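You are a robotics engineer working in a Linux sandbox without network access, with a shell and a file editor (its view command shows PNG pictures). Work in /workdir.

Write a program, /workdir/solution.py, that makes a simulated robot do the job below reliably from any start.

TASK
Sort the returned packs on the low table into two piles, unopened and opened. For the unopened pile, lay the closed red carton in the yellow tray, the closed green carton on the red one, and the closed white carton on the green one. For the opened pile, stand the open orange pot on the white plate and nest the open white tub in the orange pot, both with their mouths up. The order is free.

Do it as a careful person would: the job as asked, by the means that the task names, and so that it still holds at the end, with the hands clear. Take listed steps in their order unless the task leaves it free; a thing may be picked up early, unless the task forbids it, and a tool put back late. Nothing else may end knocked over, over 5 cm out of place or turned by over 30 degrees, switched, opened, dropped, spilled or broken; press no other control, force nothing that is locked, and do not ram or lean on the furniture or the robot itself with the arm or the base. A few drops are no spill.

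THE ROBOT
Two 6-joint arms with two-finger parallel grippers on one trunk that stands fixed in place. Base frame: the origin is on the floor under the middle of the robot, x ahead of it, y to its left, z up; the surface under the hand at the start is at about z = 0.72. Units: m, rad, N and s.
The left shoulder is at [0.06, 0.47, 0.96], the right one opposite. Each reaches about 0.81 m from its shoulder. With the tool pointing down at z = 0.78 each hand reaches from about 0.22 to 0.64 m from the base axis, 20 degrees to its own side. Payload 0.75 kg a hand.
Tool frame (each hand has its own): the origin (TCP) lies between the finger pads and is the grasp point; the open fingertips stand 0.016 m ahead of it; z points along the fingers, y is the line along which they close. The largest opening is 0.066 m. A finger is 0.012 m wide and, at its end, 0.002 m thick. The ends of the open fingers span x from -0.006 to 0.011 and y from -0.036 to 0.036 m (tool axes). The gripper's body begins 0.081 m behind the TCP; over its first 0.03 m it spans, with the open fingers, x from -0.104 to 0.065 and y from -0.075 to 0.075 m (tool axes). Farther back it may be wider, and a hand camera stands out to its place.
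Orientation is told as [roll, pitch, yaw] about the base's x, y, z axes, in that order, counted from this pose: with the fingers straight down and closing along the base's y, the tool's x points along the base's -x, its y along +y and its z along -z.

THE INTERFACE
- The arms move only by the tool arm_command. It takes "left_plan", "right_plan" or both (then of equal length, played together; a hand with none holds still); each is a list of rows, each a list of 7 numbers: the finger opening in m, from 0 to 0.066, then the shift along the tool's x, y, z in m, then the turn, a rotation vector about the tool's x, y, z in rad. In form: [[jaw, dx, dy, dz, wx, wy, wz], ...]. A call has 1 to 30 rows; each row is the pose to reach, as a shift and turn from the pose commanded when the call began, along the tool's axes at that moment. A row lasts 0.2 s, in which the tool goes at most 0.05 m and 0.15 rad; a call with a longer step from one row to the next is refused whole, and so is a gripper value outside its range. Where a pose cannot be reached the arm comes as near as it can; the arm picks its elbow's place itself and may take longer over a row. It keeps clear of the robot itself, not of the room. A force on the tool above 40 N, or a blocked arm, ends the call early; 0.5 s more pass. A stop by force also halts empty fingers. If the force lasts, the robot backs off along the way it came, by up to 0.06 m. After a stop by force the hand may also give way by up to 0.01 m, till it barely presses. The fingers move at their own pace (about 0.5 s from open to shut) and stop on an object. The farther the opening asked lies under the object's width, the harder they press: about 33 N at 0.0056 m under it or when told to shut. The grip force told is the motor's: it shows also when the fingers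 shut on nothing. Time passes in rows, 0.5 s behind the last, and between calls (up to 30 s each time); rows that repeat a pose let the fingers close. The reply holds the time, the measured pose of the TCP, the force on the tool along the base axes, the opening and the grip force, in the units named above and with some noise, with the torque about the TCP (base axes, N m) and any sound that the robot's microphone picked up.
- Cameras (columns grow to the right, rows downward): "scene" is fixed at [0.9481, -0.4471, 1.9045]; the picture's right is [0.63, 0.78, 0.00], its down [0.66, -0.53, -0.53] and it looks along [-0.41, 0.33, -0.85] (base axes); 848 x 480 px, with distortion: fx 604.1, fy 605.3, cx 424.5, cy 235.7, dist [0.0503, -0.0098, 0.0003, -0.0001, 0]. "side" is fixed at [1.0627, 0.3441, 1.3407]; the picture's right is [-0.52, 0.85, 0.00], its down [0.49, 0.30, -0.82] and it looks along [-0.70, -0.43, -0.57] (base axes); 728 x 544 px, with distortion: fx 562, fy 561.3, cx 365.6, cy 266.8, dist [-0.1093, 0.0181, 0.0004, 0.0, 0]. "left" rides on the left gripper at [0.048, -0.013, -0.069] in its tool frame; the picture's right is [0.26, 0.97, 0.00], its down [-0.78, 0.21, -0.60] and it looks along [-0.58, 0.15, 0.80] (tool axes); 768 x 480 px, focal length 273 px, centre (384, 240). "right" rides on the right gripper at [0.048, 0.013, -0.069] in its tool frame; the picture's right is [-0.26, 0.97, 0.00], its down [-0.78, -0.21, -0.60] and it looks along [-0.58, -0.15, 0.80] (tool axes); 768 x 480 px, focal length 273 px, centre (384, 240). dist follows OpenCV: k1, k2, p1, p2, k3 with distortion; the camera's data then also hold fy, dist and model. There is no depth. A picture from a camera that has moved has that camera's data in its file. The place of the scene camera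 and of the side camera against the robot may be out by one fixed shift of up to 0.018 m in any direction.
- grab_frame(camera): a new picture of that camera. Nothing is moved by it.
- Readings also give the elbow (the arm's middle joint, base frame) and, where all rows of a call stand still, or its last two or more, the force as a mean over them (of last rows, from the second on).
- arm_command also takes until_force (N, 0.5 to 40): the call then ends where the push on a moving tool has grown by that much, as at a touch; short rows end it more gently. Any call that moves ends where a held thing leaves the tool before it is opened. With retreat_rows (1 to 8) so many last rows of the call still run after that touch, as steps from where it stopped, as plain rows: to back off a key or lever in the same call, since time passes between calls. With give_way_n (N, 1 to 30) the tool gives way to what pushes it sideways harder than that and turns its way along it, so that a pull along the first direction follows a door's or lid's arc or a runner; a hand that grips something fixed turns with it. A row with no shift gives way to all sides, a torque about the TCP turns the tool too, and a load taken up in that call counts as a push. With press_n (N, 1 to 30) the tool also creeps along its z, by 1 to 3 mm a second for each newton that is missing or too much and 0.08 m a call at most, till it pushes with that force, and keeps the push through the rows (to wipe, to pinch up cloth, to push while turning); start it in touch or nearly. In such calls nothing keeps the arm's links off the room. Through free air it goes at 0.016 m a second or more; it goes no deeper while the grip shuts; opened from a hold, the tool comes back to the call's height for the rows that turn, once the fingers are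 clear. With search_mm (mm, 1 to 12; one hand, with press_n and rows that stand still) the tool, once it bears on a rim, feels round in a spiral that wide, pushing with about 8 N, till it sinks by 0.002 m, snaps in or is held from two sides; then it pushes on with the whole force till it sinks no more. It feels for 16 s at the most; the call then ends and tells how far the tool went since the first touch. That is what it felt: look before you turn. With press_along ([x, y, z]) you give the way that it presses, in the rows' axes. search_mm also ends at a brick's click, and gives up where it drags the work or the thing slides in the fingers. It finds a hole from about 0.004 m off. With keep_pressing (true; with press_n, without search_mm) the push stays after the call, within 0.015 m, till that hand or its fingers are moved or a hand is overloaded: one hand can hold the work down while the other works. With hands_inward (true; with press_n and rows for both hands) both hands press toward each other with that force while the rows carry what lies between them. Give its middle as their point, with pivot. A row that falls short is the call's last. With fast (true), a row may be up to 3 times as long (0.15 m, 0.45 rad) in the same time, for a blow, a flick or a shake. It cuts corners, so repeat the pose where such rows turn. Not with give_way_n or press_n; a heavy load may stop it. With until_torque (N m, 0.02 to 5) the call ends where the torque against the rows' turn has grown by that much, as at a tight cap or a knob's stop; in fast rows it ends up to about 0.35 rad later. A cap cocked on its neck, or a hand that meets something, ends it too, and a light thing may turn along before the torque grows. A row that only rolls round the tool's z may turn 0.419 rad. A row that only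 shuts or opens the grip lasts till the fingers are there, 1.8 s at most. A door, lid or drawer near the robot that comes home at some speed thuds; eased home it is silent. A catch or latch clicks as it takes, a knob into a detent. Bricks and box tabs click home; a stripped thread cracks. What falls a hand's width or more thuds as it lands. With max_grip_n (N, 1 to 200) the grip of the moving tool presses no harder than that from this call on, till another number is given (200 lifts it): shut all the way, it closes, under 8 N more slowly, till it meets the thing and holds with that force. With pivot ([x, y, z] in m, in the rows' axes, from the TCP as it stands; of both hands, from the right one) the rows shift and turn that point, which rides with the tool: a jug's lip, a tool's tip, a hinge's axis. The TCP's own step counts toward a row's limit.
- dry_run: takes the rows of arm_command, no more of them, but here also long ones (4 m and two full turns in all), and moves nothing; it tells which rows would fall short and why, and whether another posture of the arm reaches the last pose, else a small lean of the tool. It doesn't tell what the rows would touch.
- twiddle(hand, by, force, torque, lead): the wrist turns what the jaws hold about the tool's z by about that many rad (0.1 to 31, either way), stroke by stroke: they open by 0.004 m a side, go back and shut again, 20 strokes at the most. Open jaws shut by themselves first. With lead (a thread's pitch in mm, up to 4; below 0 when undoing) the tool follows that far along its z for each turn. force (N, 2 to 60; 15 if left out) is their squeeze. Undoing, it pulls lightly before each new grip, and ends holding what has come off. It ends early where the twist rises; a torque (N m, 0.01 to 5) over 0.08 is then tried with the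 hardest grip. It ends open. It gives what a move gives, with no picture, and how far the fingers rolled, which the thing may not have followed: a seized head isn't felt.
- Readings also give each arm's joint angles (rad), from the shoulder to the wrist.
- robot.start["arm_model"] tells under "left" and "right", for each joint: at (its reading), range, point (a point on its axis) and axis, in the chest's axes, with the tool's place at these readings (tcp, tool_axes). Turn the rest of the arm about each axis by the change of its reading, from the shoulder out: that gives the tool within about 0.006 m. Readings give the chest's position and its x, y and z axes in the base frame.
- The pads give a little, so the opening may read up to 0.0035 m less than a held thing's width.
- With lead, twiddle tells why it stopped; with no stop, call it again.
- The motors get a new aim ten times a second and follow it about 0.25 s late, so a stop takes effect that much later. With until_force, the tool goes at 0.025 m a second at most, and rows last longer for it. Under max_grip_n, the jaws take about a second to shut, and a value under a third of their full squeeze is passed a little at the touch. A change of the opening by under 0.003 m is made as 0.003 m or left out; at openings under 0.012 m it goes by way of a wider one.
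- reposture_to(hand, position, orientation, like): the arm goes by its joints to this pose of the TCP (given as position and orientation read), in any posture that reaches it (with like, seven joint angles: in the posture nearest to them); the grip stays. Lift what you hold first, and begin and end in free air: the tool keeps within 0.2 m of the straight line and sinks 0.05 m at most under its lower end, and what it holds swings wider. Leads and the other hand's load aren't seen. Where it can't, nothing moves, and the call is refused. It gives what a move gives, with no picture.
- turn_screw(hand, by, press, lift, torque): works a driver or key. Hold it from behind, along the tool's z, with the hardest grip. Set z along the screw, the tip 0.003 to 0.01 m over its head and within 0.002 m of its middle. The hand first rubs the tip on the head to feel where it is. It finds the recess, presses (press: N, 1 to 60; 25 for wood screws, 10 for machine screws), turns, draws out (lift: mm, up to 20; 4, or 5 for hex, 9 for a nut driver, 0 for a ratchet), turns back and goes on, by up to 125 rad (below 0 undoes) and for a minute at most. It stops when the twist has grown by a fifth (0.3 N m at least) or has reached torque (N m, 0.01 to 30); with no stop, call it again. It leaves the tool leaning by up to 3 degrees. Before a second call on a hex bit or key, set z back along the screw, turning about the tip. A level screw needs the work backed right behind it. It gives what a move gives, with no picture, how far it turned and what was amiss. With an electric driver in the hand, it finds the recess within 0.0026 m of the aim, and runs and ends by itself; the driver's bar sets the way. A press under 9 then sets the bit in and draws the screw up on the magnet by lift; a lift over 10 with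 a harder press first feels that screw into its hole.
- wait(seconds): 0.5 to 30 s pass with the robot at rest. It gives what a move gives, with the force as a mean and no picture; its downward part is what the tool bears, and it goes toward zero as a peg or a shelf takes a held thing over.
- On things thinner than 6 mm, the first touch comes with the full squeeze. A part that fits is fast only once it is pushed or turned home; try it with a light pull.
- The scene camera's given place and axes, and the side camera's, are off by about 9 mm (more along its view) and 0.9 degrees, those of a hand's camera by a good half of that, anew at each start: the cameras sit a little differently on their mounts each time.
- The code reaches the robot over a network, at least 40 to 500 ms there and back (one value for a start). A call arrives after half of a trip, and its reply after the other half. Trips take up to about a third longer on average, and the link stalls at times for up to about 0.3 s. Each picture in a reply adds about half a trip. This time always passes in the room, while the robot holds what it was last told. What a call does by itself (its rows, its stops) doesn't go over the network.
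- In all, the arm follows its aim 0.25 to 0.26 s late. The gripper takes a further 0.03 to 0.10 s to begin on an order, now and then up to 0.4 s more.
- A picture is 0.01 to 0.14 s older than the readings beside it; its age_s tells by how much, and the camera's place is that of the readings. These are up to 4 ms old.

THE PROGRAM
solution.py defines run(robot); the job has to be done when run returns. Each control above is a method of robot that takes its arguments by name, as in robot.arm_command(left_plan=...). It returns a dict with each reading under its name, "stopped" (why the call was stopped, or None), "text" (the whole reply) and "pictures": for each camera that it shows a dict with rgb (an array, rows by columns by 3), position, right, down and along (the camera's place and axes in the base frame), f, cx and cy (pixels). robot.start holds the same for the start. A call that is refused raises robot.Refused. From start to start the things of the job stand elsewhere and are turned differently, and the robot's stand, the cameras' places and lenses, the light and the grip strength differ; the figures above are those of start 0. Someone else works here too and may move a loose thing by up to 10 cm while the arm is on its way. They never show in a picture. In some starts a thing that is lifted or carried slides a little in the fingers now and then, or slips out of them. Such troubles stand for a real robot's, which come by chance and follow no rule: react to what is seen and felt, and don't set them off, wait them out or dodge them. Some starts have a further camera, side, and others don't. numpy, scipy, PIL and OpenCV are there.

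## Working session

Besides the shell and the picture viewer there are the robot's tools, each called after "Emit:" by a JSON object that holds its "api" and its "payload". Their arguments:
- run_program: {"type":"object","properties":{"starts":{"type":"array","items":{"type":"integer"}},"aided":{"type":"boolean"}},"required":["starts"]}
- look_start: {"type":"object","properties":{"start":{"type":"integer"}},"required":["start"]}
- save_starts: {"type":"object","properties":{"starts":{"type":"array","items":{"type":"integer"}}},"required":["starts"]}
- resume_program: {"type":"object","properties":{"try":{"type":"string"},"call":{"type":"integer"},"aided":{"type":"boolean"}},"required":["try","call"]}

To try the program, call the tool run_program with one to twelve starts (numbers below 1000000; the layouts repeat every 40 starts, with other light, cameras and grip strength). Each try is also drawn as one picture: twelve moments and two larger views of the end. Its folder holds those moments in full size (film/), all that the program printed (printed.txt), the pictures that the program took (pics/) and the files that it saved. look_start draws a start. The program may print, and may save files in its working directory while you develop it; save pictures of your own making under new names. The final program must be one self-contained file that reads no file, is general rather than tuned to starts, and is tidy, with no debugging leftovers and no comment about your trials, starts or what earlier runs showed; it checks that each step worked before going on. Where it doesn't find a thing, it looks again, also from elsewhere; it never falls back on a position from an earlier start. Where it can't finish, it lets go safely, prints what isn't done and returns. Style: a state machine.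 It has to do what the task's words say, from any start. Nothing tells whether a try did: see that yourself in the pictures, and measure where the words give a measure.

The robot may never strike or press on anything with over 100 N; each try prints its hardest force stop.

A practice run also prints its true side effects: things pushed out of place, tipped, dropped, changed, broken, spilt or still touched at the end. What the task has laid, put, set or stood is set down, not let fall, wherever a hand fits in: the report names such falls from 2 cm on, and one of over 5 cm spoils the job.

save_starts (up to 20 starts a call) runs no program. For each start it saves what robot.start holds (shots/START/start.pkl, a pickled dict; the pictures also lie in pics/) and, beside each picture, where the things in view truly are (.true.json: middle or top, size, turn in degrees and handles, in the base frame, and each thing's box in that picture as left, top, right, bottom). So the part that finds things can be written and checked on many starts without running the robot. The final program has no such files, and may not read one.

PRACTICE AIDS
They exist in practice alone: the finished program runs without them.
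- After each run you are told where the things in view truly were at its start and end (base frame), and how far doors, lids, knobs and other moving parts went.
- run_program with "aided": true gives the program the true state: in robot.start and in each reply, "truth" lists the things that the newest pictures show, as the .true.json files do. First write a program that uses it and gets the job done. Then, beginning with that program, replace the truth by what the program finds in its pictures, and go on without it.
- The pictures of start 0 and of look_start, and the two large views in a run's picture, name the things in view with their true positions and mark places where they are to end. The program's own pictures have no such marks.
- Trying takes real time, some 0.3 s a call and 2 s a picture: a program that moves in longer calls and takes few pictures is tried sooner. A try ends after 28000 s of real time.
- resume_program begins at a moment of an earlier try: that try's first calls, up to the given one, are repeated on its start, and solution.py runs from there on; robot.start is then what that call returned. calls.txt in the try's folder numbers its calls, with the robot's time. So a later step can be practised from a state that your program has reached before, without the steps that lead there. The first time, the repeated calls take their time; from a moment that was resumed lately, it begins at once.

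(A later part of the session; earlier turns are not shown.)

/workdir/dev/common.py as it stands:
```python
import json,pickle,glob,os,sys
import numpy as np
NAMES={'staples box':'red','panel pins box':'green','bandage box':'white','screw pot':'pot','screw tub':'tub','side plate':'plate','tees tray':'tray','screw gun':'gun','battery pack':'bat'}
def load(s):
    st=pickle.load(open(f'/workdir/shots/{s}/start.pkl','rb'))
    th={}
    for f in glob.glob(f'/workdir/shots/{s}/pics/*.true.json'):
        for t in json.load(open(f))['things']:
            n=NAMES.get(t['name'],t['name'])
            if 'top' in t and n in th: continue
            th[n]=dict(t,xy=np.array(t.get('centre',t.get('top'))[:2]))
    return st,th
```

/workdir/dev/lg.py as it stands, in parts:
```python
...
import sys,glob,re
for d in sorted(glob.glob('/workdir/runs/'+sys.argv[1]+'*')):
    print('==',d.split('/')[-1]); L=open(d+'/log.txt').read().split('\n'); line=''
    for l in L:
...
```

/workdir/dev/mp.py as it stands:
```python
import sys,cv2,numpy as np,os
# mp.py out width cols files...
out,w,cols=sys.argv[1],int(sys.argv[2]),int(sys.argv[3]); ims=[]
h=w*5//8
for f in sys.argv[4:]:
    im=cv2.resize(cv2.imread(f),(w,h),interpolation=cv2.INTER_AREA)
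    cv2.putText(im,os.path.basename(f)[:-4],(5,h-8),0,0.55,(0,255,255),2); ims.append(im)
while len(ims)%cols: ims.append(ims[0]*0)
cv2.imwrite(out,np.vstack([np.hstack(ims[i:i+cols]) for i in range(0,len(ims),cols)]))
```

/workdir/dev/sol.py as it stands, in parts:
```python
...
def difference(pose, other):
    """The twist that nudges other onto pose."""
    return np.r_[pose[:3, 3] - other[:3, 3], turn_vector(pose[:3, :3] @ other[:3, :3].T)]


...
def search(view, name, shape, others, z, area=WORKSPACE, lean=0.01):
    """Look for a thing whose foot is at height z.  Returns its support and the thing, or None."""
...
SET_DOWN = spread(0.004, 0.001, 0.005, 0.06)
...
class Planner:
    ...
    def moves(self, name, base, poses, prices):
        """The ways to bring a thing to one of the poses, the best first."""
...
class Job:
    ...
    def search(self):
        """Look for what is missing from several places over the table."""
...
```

```bash
cd /workdir/dev; export OMP_NUM_THREADS=1 OPENBLAS_NUM_THREADS=1; cat > al.py <<'EOF'
# al.py RUNPREFIX names : relative error (held - base, vs truth) at SET_DOWN
import sys,glob,re,numpy as np
for d in sorted(glob.glob('/workdir/runs/'+sys.argv[1]+'*')):
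    E={};S={};out=''
    for l in open(d+'/log.txt'):
        if 'MOVE' in l: name,base=re.search(r'MOVE (\w+)->(\w+)',l).groups(); name,base=name[:3],base[:3]; lean=re.search(r'lean (\d+)',l).group(1)
        if '#' in l:
            cam=re.search(r'#\d+ (\w+)',l).group(1)
            for n,sup,v in re.findall(r'(\w\w\w)\*? ([\d.]+)/[\d.]+(?:\[([^\]]*)\])?',l):
                if v: E[n]=np.array([int(x) for x in v.split(',') if x])
                S[n,cam[0]]=sup
        if 'SET_DOWN (' in l and base!='Non' and name in sys.argv[2]:
            out+=f" {name}/{lean}:{E[name]-E.get(base,0*E[name])}".replace('[ ','[')+(f"s{S.get((name,'s'))}" if name in 'pot tub' else '')
    print(d.split('/')[-1],re.sub(' +',' ',out))
EOF
python al.py 00[67] "pot tub red gre whi"
```

```text
006_start0  pot/35:[0 -1 0]s0.85 tub/35:[0 -2 4]s0.72 red/30:[3 -3 1] gre/35:[3 -3 2] whi/35:[0 0 3]
006_start17  pot/4:[2 -3 3]s0.81 tub/15:[1 1 0]s0.92 red/25:[0 1 -2] gre/25:[-1 0 0] whi/40:[-2 0 -2]
006_start31  pot/7:[0 -2 0]s0.85 tub/6:[2 -1 0]s0.89 red/15:[0 1 -3] gre/25:[1 -1 0] whi/25:[3 -1 3]
006_start8  pot/25:[0 -1 -2]s0.81 tub/30:[1 0 1]s0.67 red/25:[0 0 -2] gre/25:[0 0 -1] whi/20:[0 0 2]
007_start10  pot/4:[6 0 -7]s0.39 tub/3:[1 -1 0]s0.92 red/35:[1 1 0] gre/40:[0 -1 0] whi/40:[1 0 1]
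007_start15  pot/25:[8 3 5]s0.19 tub/30:[1 -1 0]s0.69 red/30:[4 1 -1] gre/30:[3 -3 -1] whi/40:[0 0 1]
007_start2  pot/4:[-1 0 0]s0.83 tub/3:[3 0 0]s0.85 red/10:[3 4 3] gre/35:[1 7 4] gre/45:[-3 -2 1] whi/40:[0 3 4]
007_start22  pot/25:[0 -1 -1]s0.84 tub/30:[0 0 1]s0.89 red/30:[0 -1 -1] gre/35:[1 -1 -1] whi/40:[2 -2 1]
007_start29  pot/25:[-2 -1 -1]s0.91 tub/30:[-1 -2 0]s0.79 red/35:[4 -1 -1] gre/35:[2 -2 -1] whi/30:[0 -1 1]
007_start3  pot/25:[0 -2 -1]s0.68 tub/30:[1 0 -1]s0.90 red/35:[2 -3 -2] gre/30:[2 -1 -1] whi/35:[2 -2 2]
007_start30  pot/16:[1 -2 -1]s0.64 tub/20:[1 0 -1]s0.89 red/30:[0 2 2] gre/30:[1 0 2] whi/30:[2 0 1]
007_start5  pot/16:[0 0 -1]s0.86 tub/20:[0 0 -1]s0.70 red/40:[3 1 -1] gre/40:[2 1 0] gre/40:[2 2 -1] whi/40:[5 2 -1]
```

```bash
cd /workdir/dev; export OMP_NUM_THREADS=1 OPENBLAS_NUM_THREADS=1; cat > tr.py <<'EOF'
# tr.py RUN lo hi : true-pose trace
from dbg import *
M=pickle.load(open(glob.glob(f'/workdir/runs/{sys.argv[1]}*')[0]+'/moves.pkl','rb')); lo,hi=int(sys.argv[2]),int(sys.argv[3]); p0=None; out=[]
for n,state,h,rows,aim,rd,pose,gap,F,ff in M:
    if lo<=n<=hi:
        if p0 is None: p0=rd
        d=difference(rd,p0); out.append(f"{n}{state[0]}({d[0]*1e3:.0f},{d[1]*1e3:.0f},{d[2]*1e3:.0f}|{np.degrees(np.linalg.norm(d[3:])):.1f})")
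print(' '.join(out))
EOF
grep -E 'SET_DOWN \(|RELEASE' ../runs/007_start15/log.txt | head -4 | cut -c1-30; python tr.py 007_start15 122 153; grep -E '^\[1[45][0-9] ' ../runs/007_start15/log.txt | grep -v find | cut -c1-200 | head -20
```

```text
[ 64 106s] SET_DOWN (real 268)
[ 78 129s] RELEASE (real 307) 
[125 206s] SET_DOWN (real 458)
[148 240s] RELEASE (real 532) 
122a(0,0,0|0.0) 126s(0,1,-5|0.3) 127s(0,-0,-9|0.3) 128s(-1,2,-12|0.2) 129s(1,2,-15|0.9) 130s(-1,1,-20|0.7) 131s(0,0,-24|0.5) 132s(0,-1,-27|0.8) 133s(-1,0,-32|1.0) 134s(0,-1,-36|0.8) 135s(-1,-0,-40|1.0) 136s(-2,-0,-45|0.5) 137s(1,1,-45|1.6) 138s(-2,0,-51|1.2) 139s(-2,0,-56|1.1) 140s(-3,-0,-61|0.9) 141s(0,-0,-60|1.6) 142s(-1,-1,-66|1.7) 143s(-1,-0,-70|1.7) 144s(-2,-0,-73|1.5) 145s(-1,1,-74|1.9) 146s(0,2,-76|2.7) 147s(0,3,-76|2.8) 149r(-1,3,-77|2.7) 150r(-5,1,-70|2.4) 151r(-31,-31,-3|2.8) 152r(-31,-32,-3|2.8)
[147 240s]   feel short 6.3 left [-1.9 -3.2 -6.2 -0.7  1.  -0.2]
[148 240s]   #40 right: tra 0.74/0.4[5,-3,0] gre 0.78/0.4[3,-1,-1] pla 0.99/0.7[5,-3,0] tub* 0.67/0.6[2,-4,6]
[148 240s]   held 0.67 gap 0.0038 vs plan [-5.1 -0.6 -7.6  0.2  3.4  0. ] tilt 1.0
[148 240s] RELEASE (real 532) err [ 1.4  4.9  1.  -1.3 -2.7  0.4]
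[149 243s]   jaw 0.016 gap 0.0157
[150 244s]   settle off 3.2
[152 249s]   jaw 0.066 gap 0.0658
[153 249s]   #41 right: tra 0.77/0.5[6,-4,0] red 0.73/0.6[6,-2,0] gre 0.91/0.8[4,-2,-1] pla 0.99/0.8[5,-4,0] pot 0.14/0.7[9,-15,,0] tub 0.96/0.9[6,-3,1]
[153 249s] REVIEW (real 553) err [ 4.1  2.9  1.9 -1.5 -2.2  0.2]
[156 259s]   #42 scene: tra 0.88/1.0 red 0.81/1.0[6,-1,0] gre 0.87/1.0[4,-2,-1] pla 0.97/1.0 whi 0.90/1.0[5,-3,0] pot 0.29/1.0[9,-15,,0] tub 0.72/1.0[5,-4,0]
[157 259s]   #43 side: tra 0.88/1.0 red 0.87/1.0[6,-2,0] gre 0.83/1.0[4,-2,-1] pla 0.96/1.0 whi 0.94/1.0[5,-4,0] pot 0.26/0.6[9,-15,,0] tub 0.56/0.8[5,-3,0]
[158 259s]   #44 left: tra 0.76/1.0 gre 0.68/0.1[4,-2,-1] pla 0.91/0.8 whi 0.93/1.0[5,-3,0] pot 0.72/0.4[10,-14,,0] tub 0.81/0.7[5,-3,0]
[159 259s]   #45 right: tra 0.72/1.0 gre 0.76/0.9[5,-2,-1] pla 0.92/0.8 whi 0.90/0.9[5,-3,1] pot 0.19/0.6[10,-14,,0] tub 0.63/0.8[4,-3,0]
[159 259s]   drill (array([353.9, 297.3]), 94)
[159 259s] CHOOSE (real 574) err [ 1.7 -1.7 -0.4 -2.3 -2.8 -1.5]
[159 259s]   MOVE red->None left lean 0 skew 0 at [ 0.  0. 18.] jaw 0.066 slant 0.0 price 0.1/9.8
[159 259s] APPROACH (real 587) err [ 3.4 -4.6  0.   0.5 -2.  -2.6]
```

```bash
cd /workdir/dev; export OMP_NUM_THREADS=1 OPENBLAS_NUM_THREADS=1; R=../runs/007_start15; python mp.py /tmp/a.jpg 640 3 $R/dbg_022.jpg $R/dbg_023.jpg $R/dbg_038.jpg $R/dbg_040.jpg $R/dbg_041.jpg $R/dbg_042.jpg
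```

```text
(no output)
```

View /tmp/a.jpg

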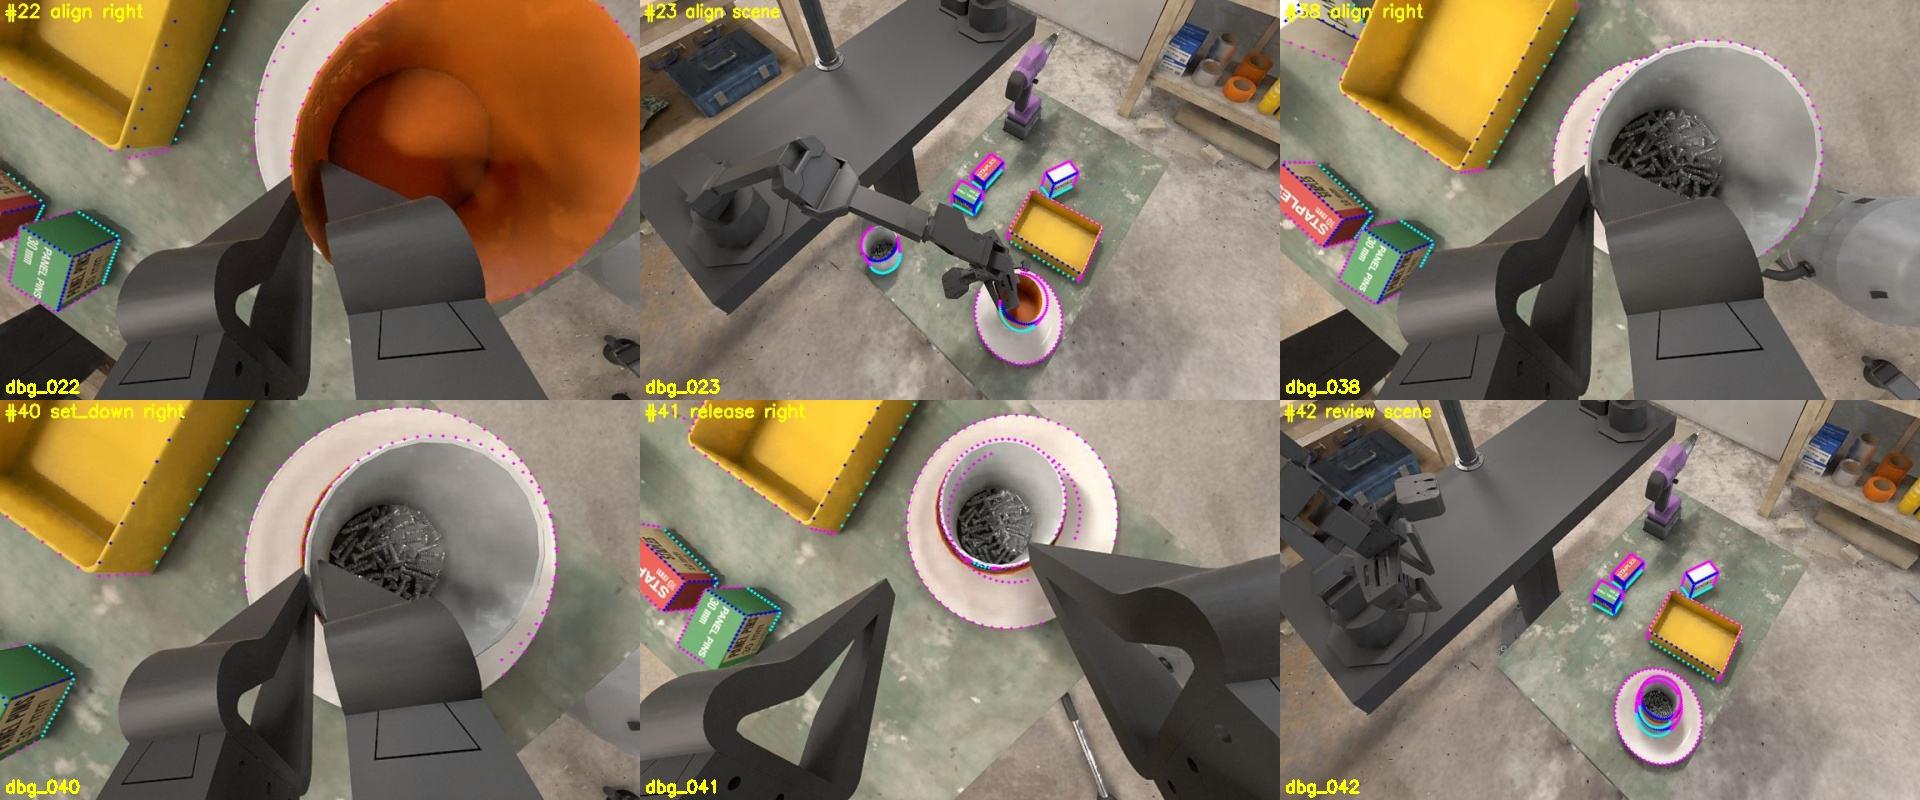

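```bash
cd /workdir/dev; grep -E '#(2[6-9]|3[0-9]) ' ../runs/007_start15/log.txt | grep -oE '#[0-9]+ [a-z]+:|(pla|pot|tub)\*? [^ ]*' | tr '\n' ' '; echo; grep -E '#(1[0-9]|2[0-9]) ' ../runs/007_start10/log.txt | grep -oE '#[0-9]+ [a-z]+:|(pla|pot)\*? [^ ]*' | tr '\n' ' '; echo;  grep -E '#(1[6-9]|2[0-9]|3[0-9]|4[0-3]) ' ../runs/007_start3/log.txt | grep -oE '#[0-9]+ [a-z]|(pot|tub)\*? [^ ]*' | tr '\n' ' '; ls ../runs/007_start15/pics | head -20 | tr '\n' ' '
```

```text
#26 scene: pla 0.96/1.0 tub 0.92/1.0[2,-2,1] pot 0.65/1.0[4,-2,0] #27 side: pla 0.96/1.0 tub 0.92/1.0[2,-1,1] pot 0.71/1.0[3,-2,0] #28 left: pla 0.90/0.8 pot 0.87/1.0[3,-2,0] #29 right: pla 0.90/0.9 tub 0.91/0.6[3,-1,1] pot 0.74/1.0[4,-1,0] #30 right: pla 0.97/0.2[2,-2,0] tub 0.98/0.8[2,-1,1] pot 0.90/0.5[4,-1,0] #31 right: tub 0.98/0.7[2,-1,1] #32 right: tub 0.99/0.8[2,-1,1] #33 right: tub 0.96/0.7[2,-1,1] #34 right: tub* 0.99/0.6[2,0,2] #35 right: pla 0.91/0.6[5,-2,0] pot 0.90/1.0[5,-1,0] tub* 0.94/0.6[7,0,2] #36 right: pla 0.92/0.6[5,-2,0] pot 0.90/1.0[5,-1,0] tub* 0.95/0.6[7,0,1] #37 right: pla 0.99/0.2[5,-2,0] tub* 0.97/0.6[7,-1,1] #38 right: pla 0.99/0.2[5,-2,0] tub* 0.96/0.6[6,-1,1] #39 scene: pla 0.95/0.8[4,-2,0] pot 0.76/0.8[4,-1,0] tub* 0.69/0.7[5,-2,0] 
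#10 right: pot 0.86/0.9[0,5,0] pla 0.99/0.7[0,6,0] #11 right: pot 0.97/0.7[0,5,0] pla 0.99/0.6[0,6,0] #12 right: pot 0.95/0.6[0,5,0] pla 0.94/0.5[0,6,0] #13 right: pot 0.90/0.4[0,4,0] pla 0.99/0.2[0,5,0] #14 right: pla 0.90/0.4[0,5,0] pot* 0.99/0.3[1,4,0] #15 right: pla 0.99/0.4[0,5,0] pot* 0.82/0.3[1,4,0] #16 right: pla 0.95/0.4[0,5,0] pot* 0.90/0.4[8,4,3] #17 right: pla 0.99/0.2[0,5,0] pot* 0.95/0.4[6,5,-7] #18 right: pla 0.99/0.2[0,5,0] pot* 0.95/0.4[6,5,-7] #19 scene: pla 0.99/0.8[1,5,0] pot* 0.41/0.9[7,5,-7] #20 right: pla 0.99/0.2[1,5,0] pot* 0.95/0.4[7,5,-7] #21 right: pla 0.99/0.2[1,5,0] pot* 0.95/0.4[7,5,-7] #22 scene: pla 0.98/0.8[1,5,0] pot* 0.39/1.0[7,5,-7] #23 right: pla 0.97/0.6[3,5,0] pot 0.98/0.7[2,5,0] #24 scene: pla 0.97/0.9 pot 0.84/1.0[2,4,0] #25 side: pla 0.98/1.0 pot 0.74/1.0[2,5,0] #26 left: pla 0.93/0.7 pot 0.79/1.0[2,4,0] #27 right: pla 0.90/1.0 pot 0.74/1.0[2,4,0] #28 right: pla 0.96/0.5[2,5,0] pot 0.91/0.5[2,4,0] #29 right: pla 0.90/0.2[1,5,0] pot 0.92/0.7[3,4,0] 
#16 r pot* 0.89/0.3[4,-4,-6] #17 r pot* 0.88/0.3[3,-4,-6] #18 r pot* 0.88/0.3[3,-4,-6] #19 s tub 0.93/0.7[0,1,1] pot* 0.66/0.9[0,-2,-2] #20 r pot* 0.90/0.3[2,-3,-2] #21 r pot* 0.91/0.3[2,-2,-2] #22 s tub 0.93/0.6[-1,1,1] pot* 0.68/0.9[-1,-2,-1] #23 r pot 0.88/0.8[1,-1,-1] #24 s tub 0.92/1.0[0,1,1] pot 0.65/1.0[1,-1,-1] #25 s tub 0.92/1.0[0,1,1] pot 0.76/1.0[0,-1,-1] #26 l pot 0.77/1.0[0,-1,0] #27 r tub 0.85/1.0[-1,2,1] pot 0.62/0.8[0,-1,0] #28 r tub 0.92/0.9[-1,2,1] pot 0.85/1.0[1,0,0] #29 r tub 0.84/0.8[0,1,1] pot 0.94/0.4[1,0,0] #30 r tub 0.83/0.7[0,1,1] #31 r tub 0.83/0.6[0,1,1] #32 r tub* 0.93/0.5[0,0,2] #33 r pot 0.90/1.0[1,-2,-1] tub* 0.84/0.5[0,-1,-1] #34 r pot 0.91/1.0[1,-2,-1] tub* 0.85/0.5[0,0,-1] #35 r tub* 0.79/0.5[1,-1,-1] #36 r tub* 0.79/0.5[1,-1,-1] #37 s pot 0.76/0.8[-1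,0,0] tub* 0.90/0.9[1,0,0] #38 r pot 0.97/0.1[0,0,0] tub* 0.89/0.5[0,0,0] #39 r pot 0.98/0.1[0,0,0] tub* 0.92/0.5[0,0,0] #40 s pot 0.77/0.8[-1,0,0] tub* 0.90/0.8[0,0,-1] #41 r pot 0.08/0.2[6,7,0] tub 0.84/0.6[2,1,0] #42 s pot 0.19/0.7[6,7,0] tub 0.63/0.7[2,1,0] #43 s pot 0.34/0.9[6,7,0] tub 0.67/0.7[2,1,0] 000_left.json 000_left.png 000_right.json 000_right.png 000_scene.json 000_scene.png 000_side.json 000_side.png 001_left.json 001_left.png 002_right.json 002_right.png 003_left.json 003_left.png 006_left.json 006_left.png 009_right.json 009_right.png 012_right.json 012_right.png 
```

```bash
cd /workdir/dev; export OMP_NUM_THREADS=1 OPENBLAS_NUM_THREADS=1
R=../runs/007_start29; grep -E 'APPROACH \(|GRASP \(' -A2 $R/log.txt | grep -oE '#[0-9]+ (left|right)' | tr '\n' ' '; python mp.py /tmp/a.jpg 480 4 $R/dbg_084.jpg $R/dbg_096.jpg $R/dbg_107.jpg $R/dbg_108.jpg $R/dbg_120.jpg $R/dbg_121.jpg $R/dbg_134.jpg $R/dbg_145.jpg $R/dbg_146.jpg $R/dbg_160.jpg $R/dbg_161.jpg $R/dbg_058.jpg
```

```text
#10 right #13 right #27 right #30 right #45 left #59 left #62 left #70 left #73 left #84 left #87 left #95 left #98 left #108 right #111 right #120 left #123 left #133 left #136 left #146 left #149 left #162 left #165 left 
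```

View /tmp/a.jpg

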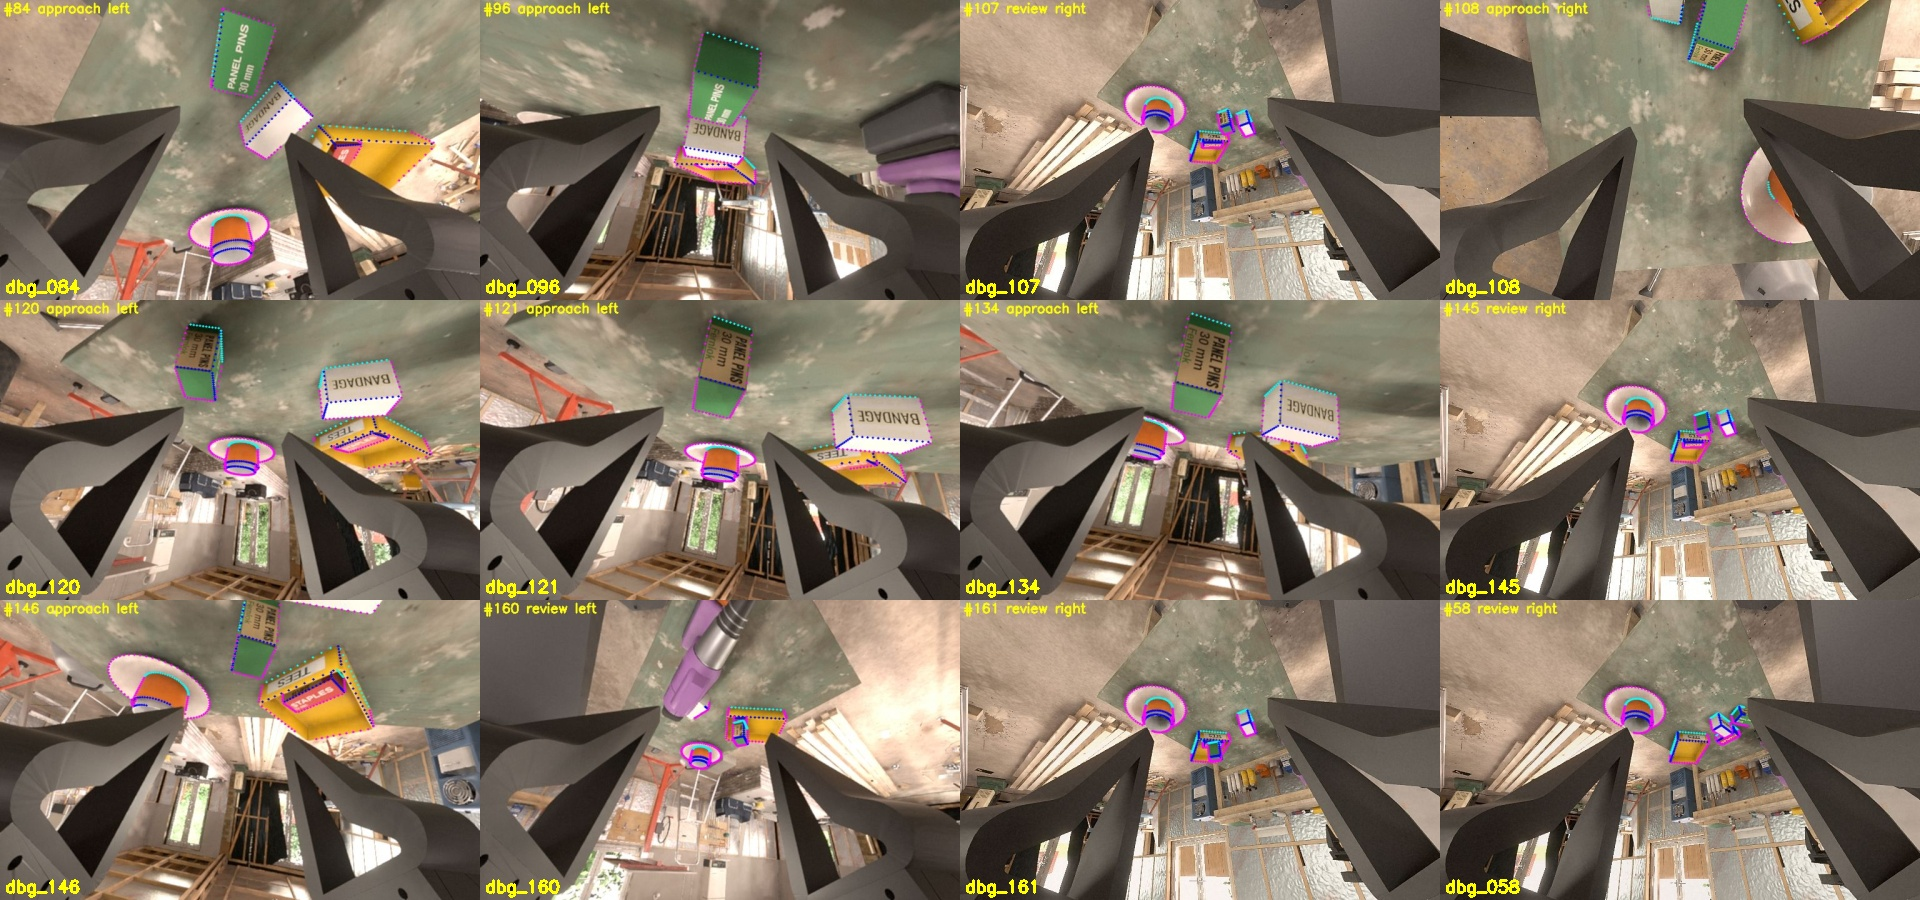

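```bash
cd /workdir/dev; export OMP_NUM_THREADS=1 OPENBLAS_NUM_THREADS=1; cat > t14.py <<'EOF'
# rectified faces from start pictures
from dbg import *
V=pickle.load(open('views.pkl','rb')); print(type(V), list(V)[:3] if isinstance(V,dict) else V[:1])
EOF
python t14.py | cut -c1-300; cat t1.py | head -30
```

```text
<class 'list'> [(0, 'scene', array([[ 0.6,  0.7, -0.4,  0.9],
       [ 0.8, -0.5,  0.3, -0.5],
       [ 0. , -0.5, -0.8,  1.9],
       [ 0. ,  0. ,  0. ,  1. ]]), array([[1., 0., 0., 0.],
       [0., 1., 0., 0.],
       [0., 0., 1., 0.],
       [0., 0., 0., 1.]]), np.float64(0.8201996647206063), array([-0., -0., -0.,  0.,  0.,  0.]))]
from dbg import *
import time
ims=[]
for s in(1,7,9,24,65):
    log=pickle.load(open(f'../runs/004_start{s}/log.pkl','rb')); P=tposes(load(s%40)[1]); M={}
    for h in HANDS:
        L=[x for x in log if x[0]==h]
        m0=inverse(rpose(L[0][1],h))@camera_pose(L[0][2]['pictures'][h]); t=time.time()
        M[h]=(m0,calibrate_mount([(x[2]['pictures'][h],x[1][h+'_finger_gap']) for x in (L[1],L[3])],m0))
        m2=calibrate_mount([(x[2]['pictures'][h],x[1][h+'_finger_gap']) for x in (L[0],L[-1])],m0)
        print(s,h,'mount',mmdeg(difference(M[h][1],m0)),mmdeg(difference(m2,m0)),round(time.time()-t,1))
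    for i,(h,rd,r) in enumerate(log):
        if i in(1,2,4,5): continue
        p=r['pictures'][h]; read=camera_pose(p)@inverse(M[h][0]); best=None
        v=View(p,read,M[h][1],rd[h+'_finger_gap'])
        for w in np.r_[np.zeros((1,3)),.06*np.eye(3),-.06*np.eye(3)]:
            v.carrier=nudged(read,np.r_[0,0,0,w])
            c,b=fit(v,Belief(read,spread(.01,.01,.07,.07)),{n:Belief(P[n],spread(.0005,1e-5,1e-5,.01)) for n in P},{},(30,20,12,8,5,3,2))
            PP={n:b[n].pose for n in b}; sp={n:support(v,n,PP) for n in b}; sc=sum(a*b for a,b in sp.values())
            if best is None or sc>best[0]: best=(sc,c,PP,sp)
        sc,c,PP,sp=best; v.carrier=c.pose
        print('  ',i,h[0],mmdeg(difference(c.pose,read)),mmdeg(c.spread)[[0,2,3]],' '.join(f'{n[:2]}{a:.2f}' for n,(a,b) in sp.items() if b>.2))
        if s==7 and i>6: ims.append(draw(v,PP,str(i)))
mont(ims[1:7],3,640)
```

```bash
cd /workdir/dev; wc -l parts/*; ls ../runs | tail -20
```

```text
  104 parts/0_head.py
  180 parts/1_shapes.py
  299 parts/2_view.py
  144 parts/3_search.py
   75 parts/4_kin.py
  179 parts/5_arm.py
  290 parts/6_map.py
  395 parts/7_plan.py
  316 parts/8_job.py
   71 parts/9_debug.py
 2053 total
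003_start0
004_start1
004_start24
004_start65
004_start7
004_start9
005_start31
006_start0
006_start17
006_start31
006_start8
007_start10
007_start15
007_start2
007_start22
007_start29
007_start3
007_start30
007_start5
```

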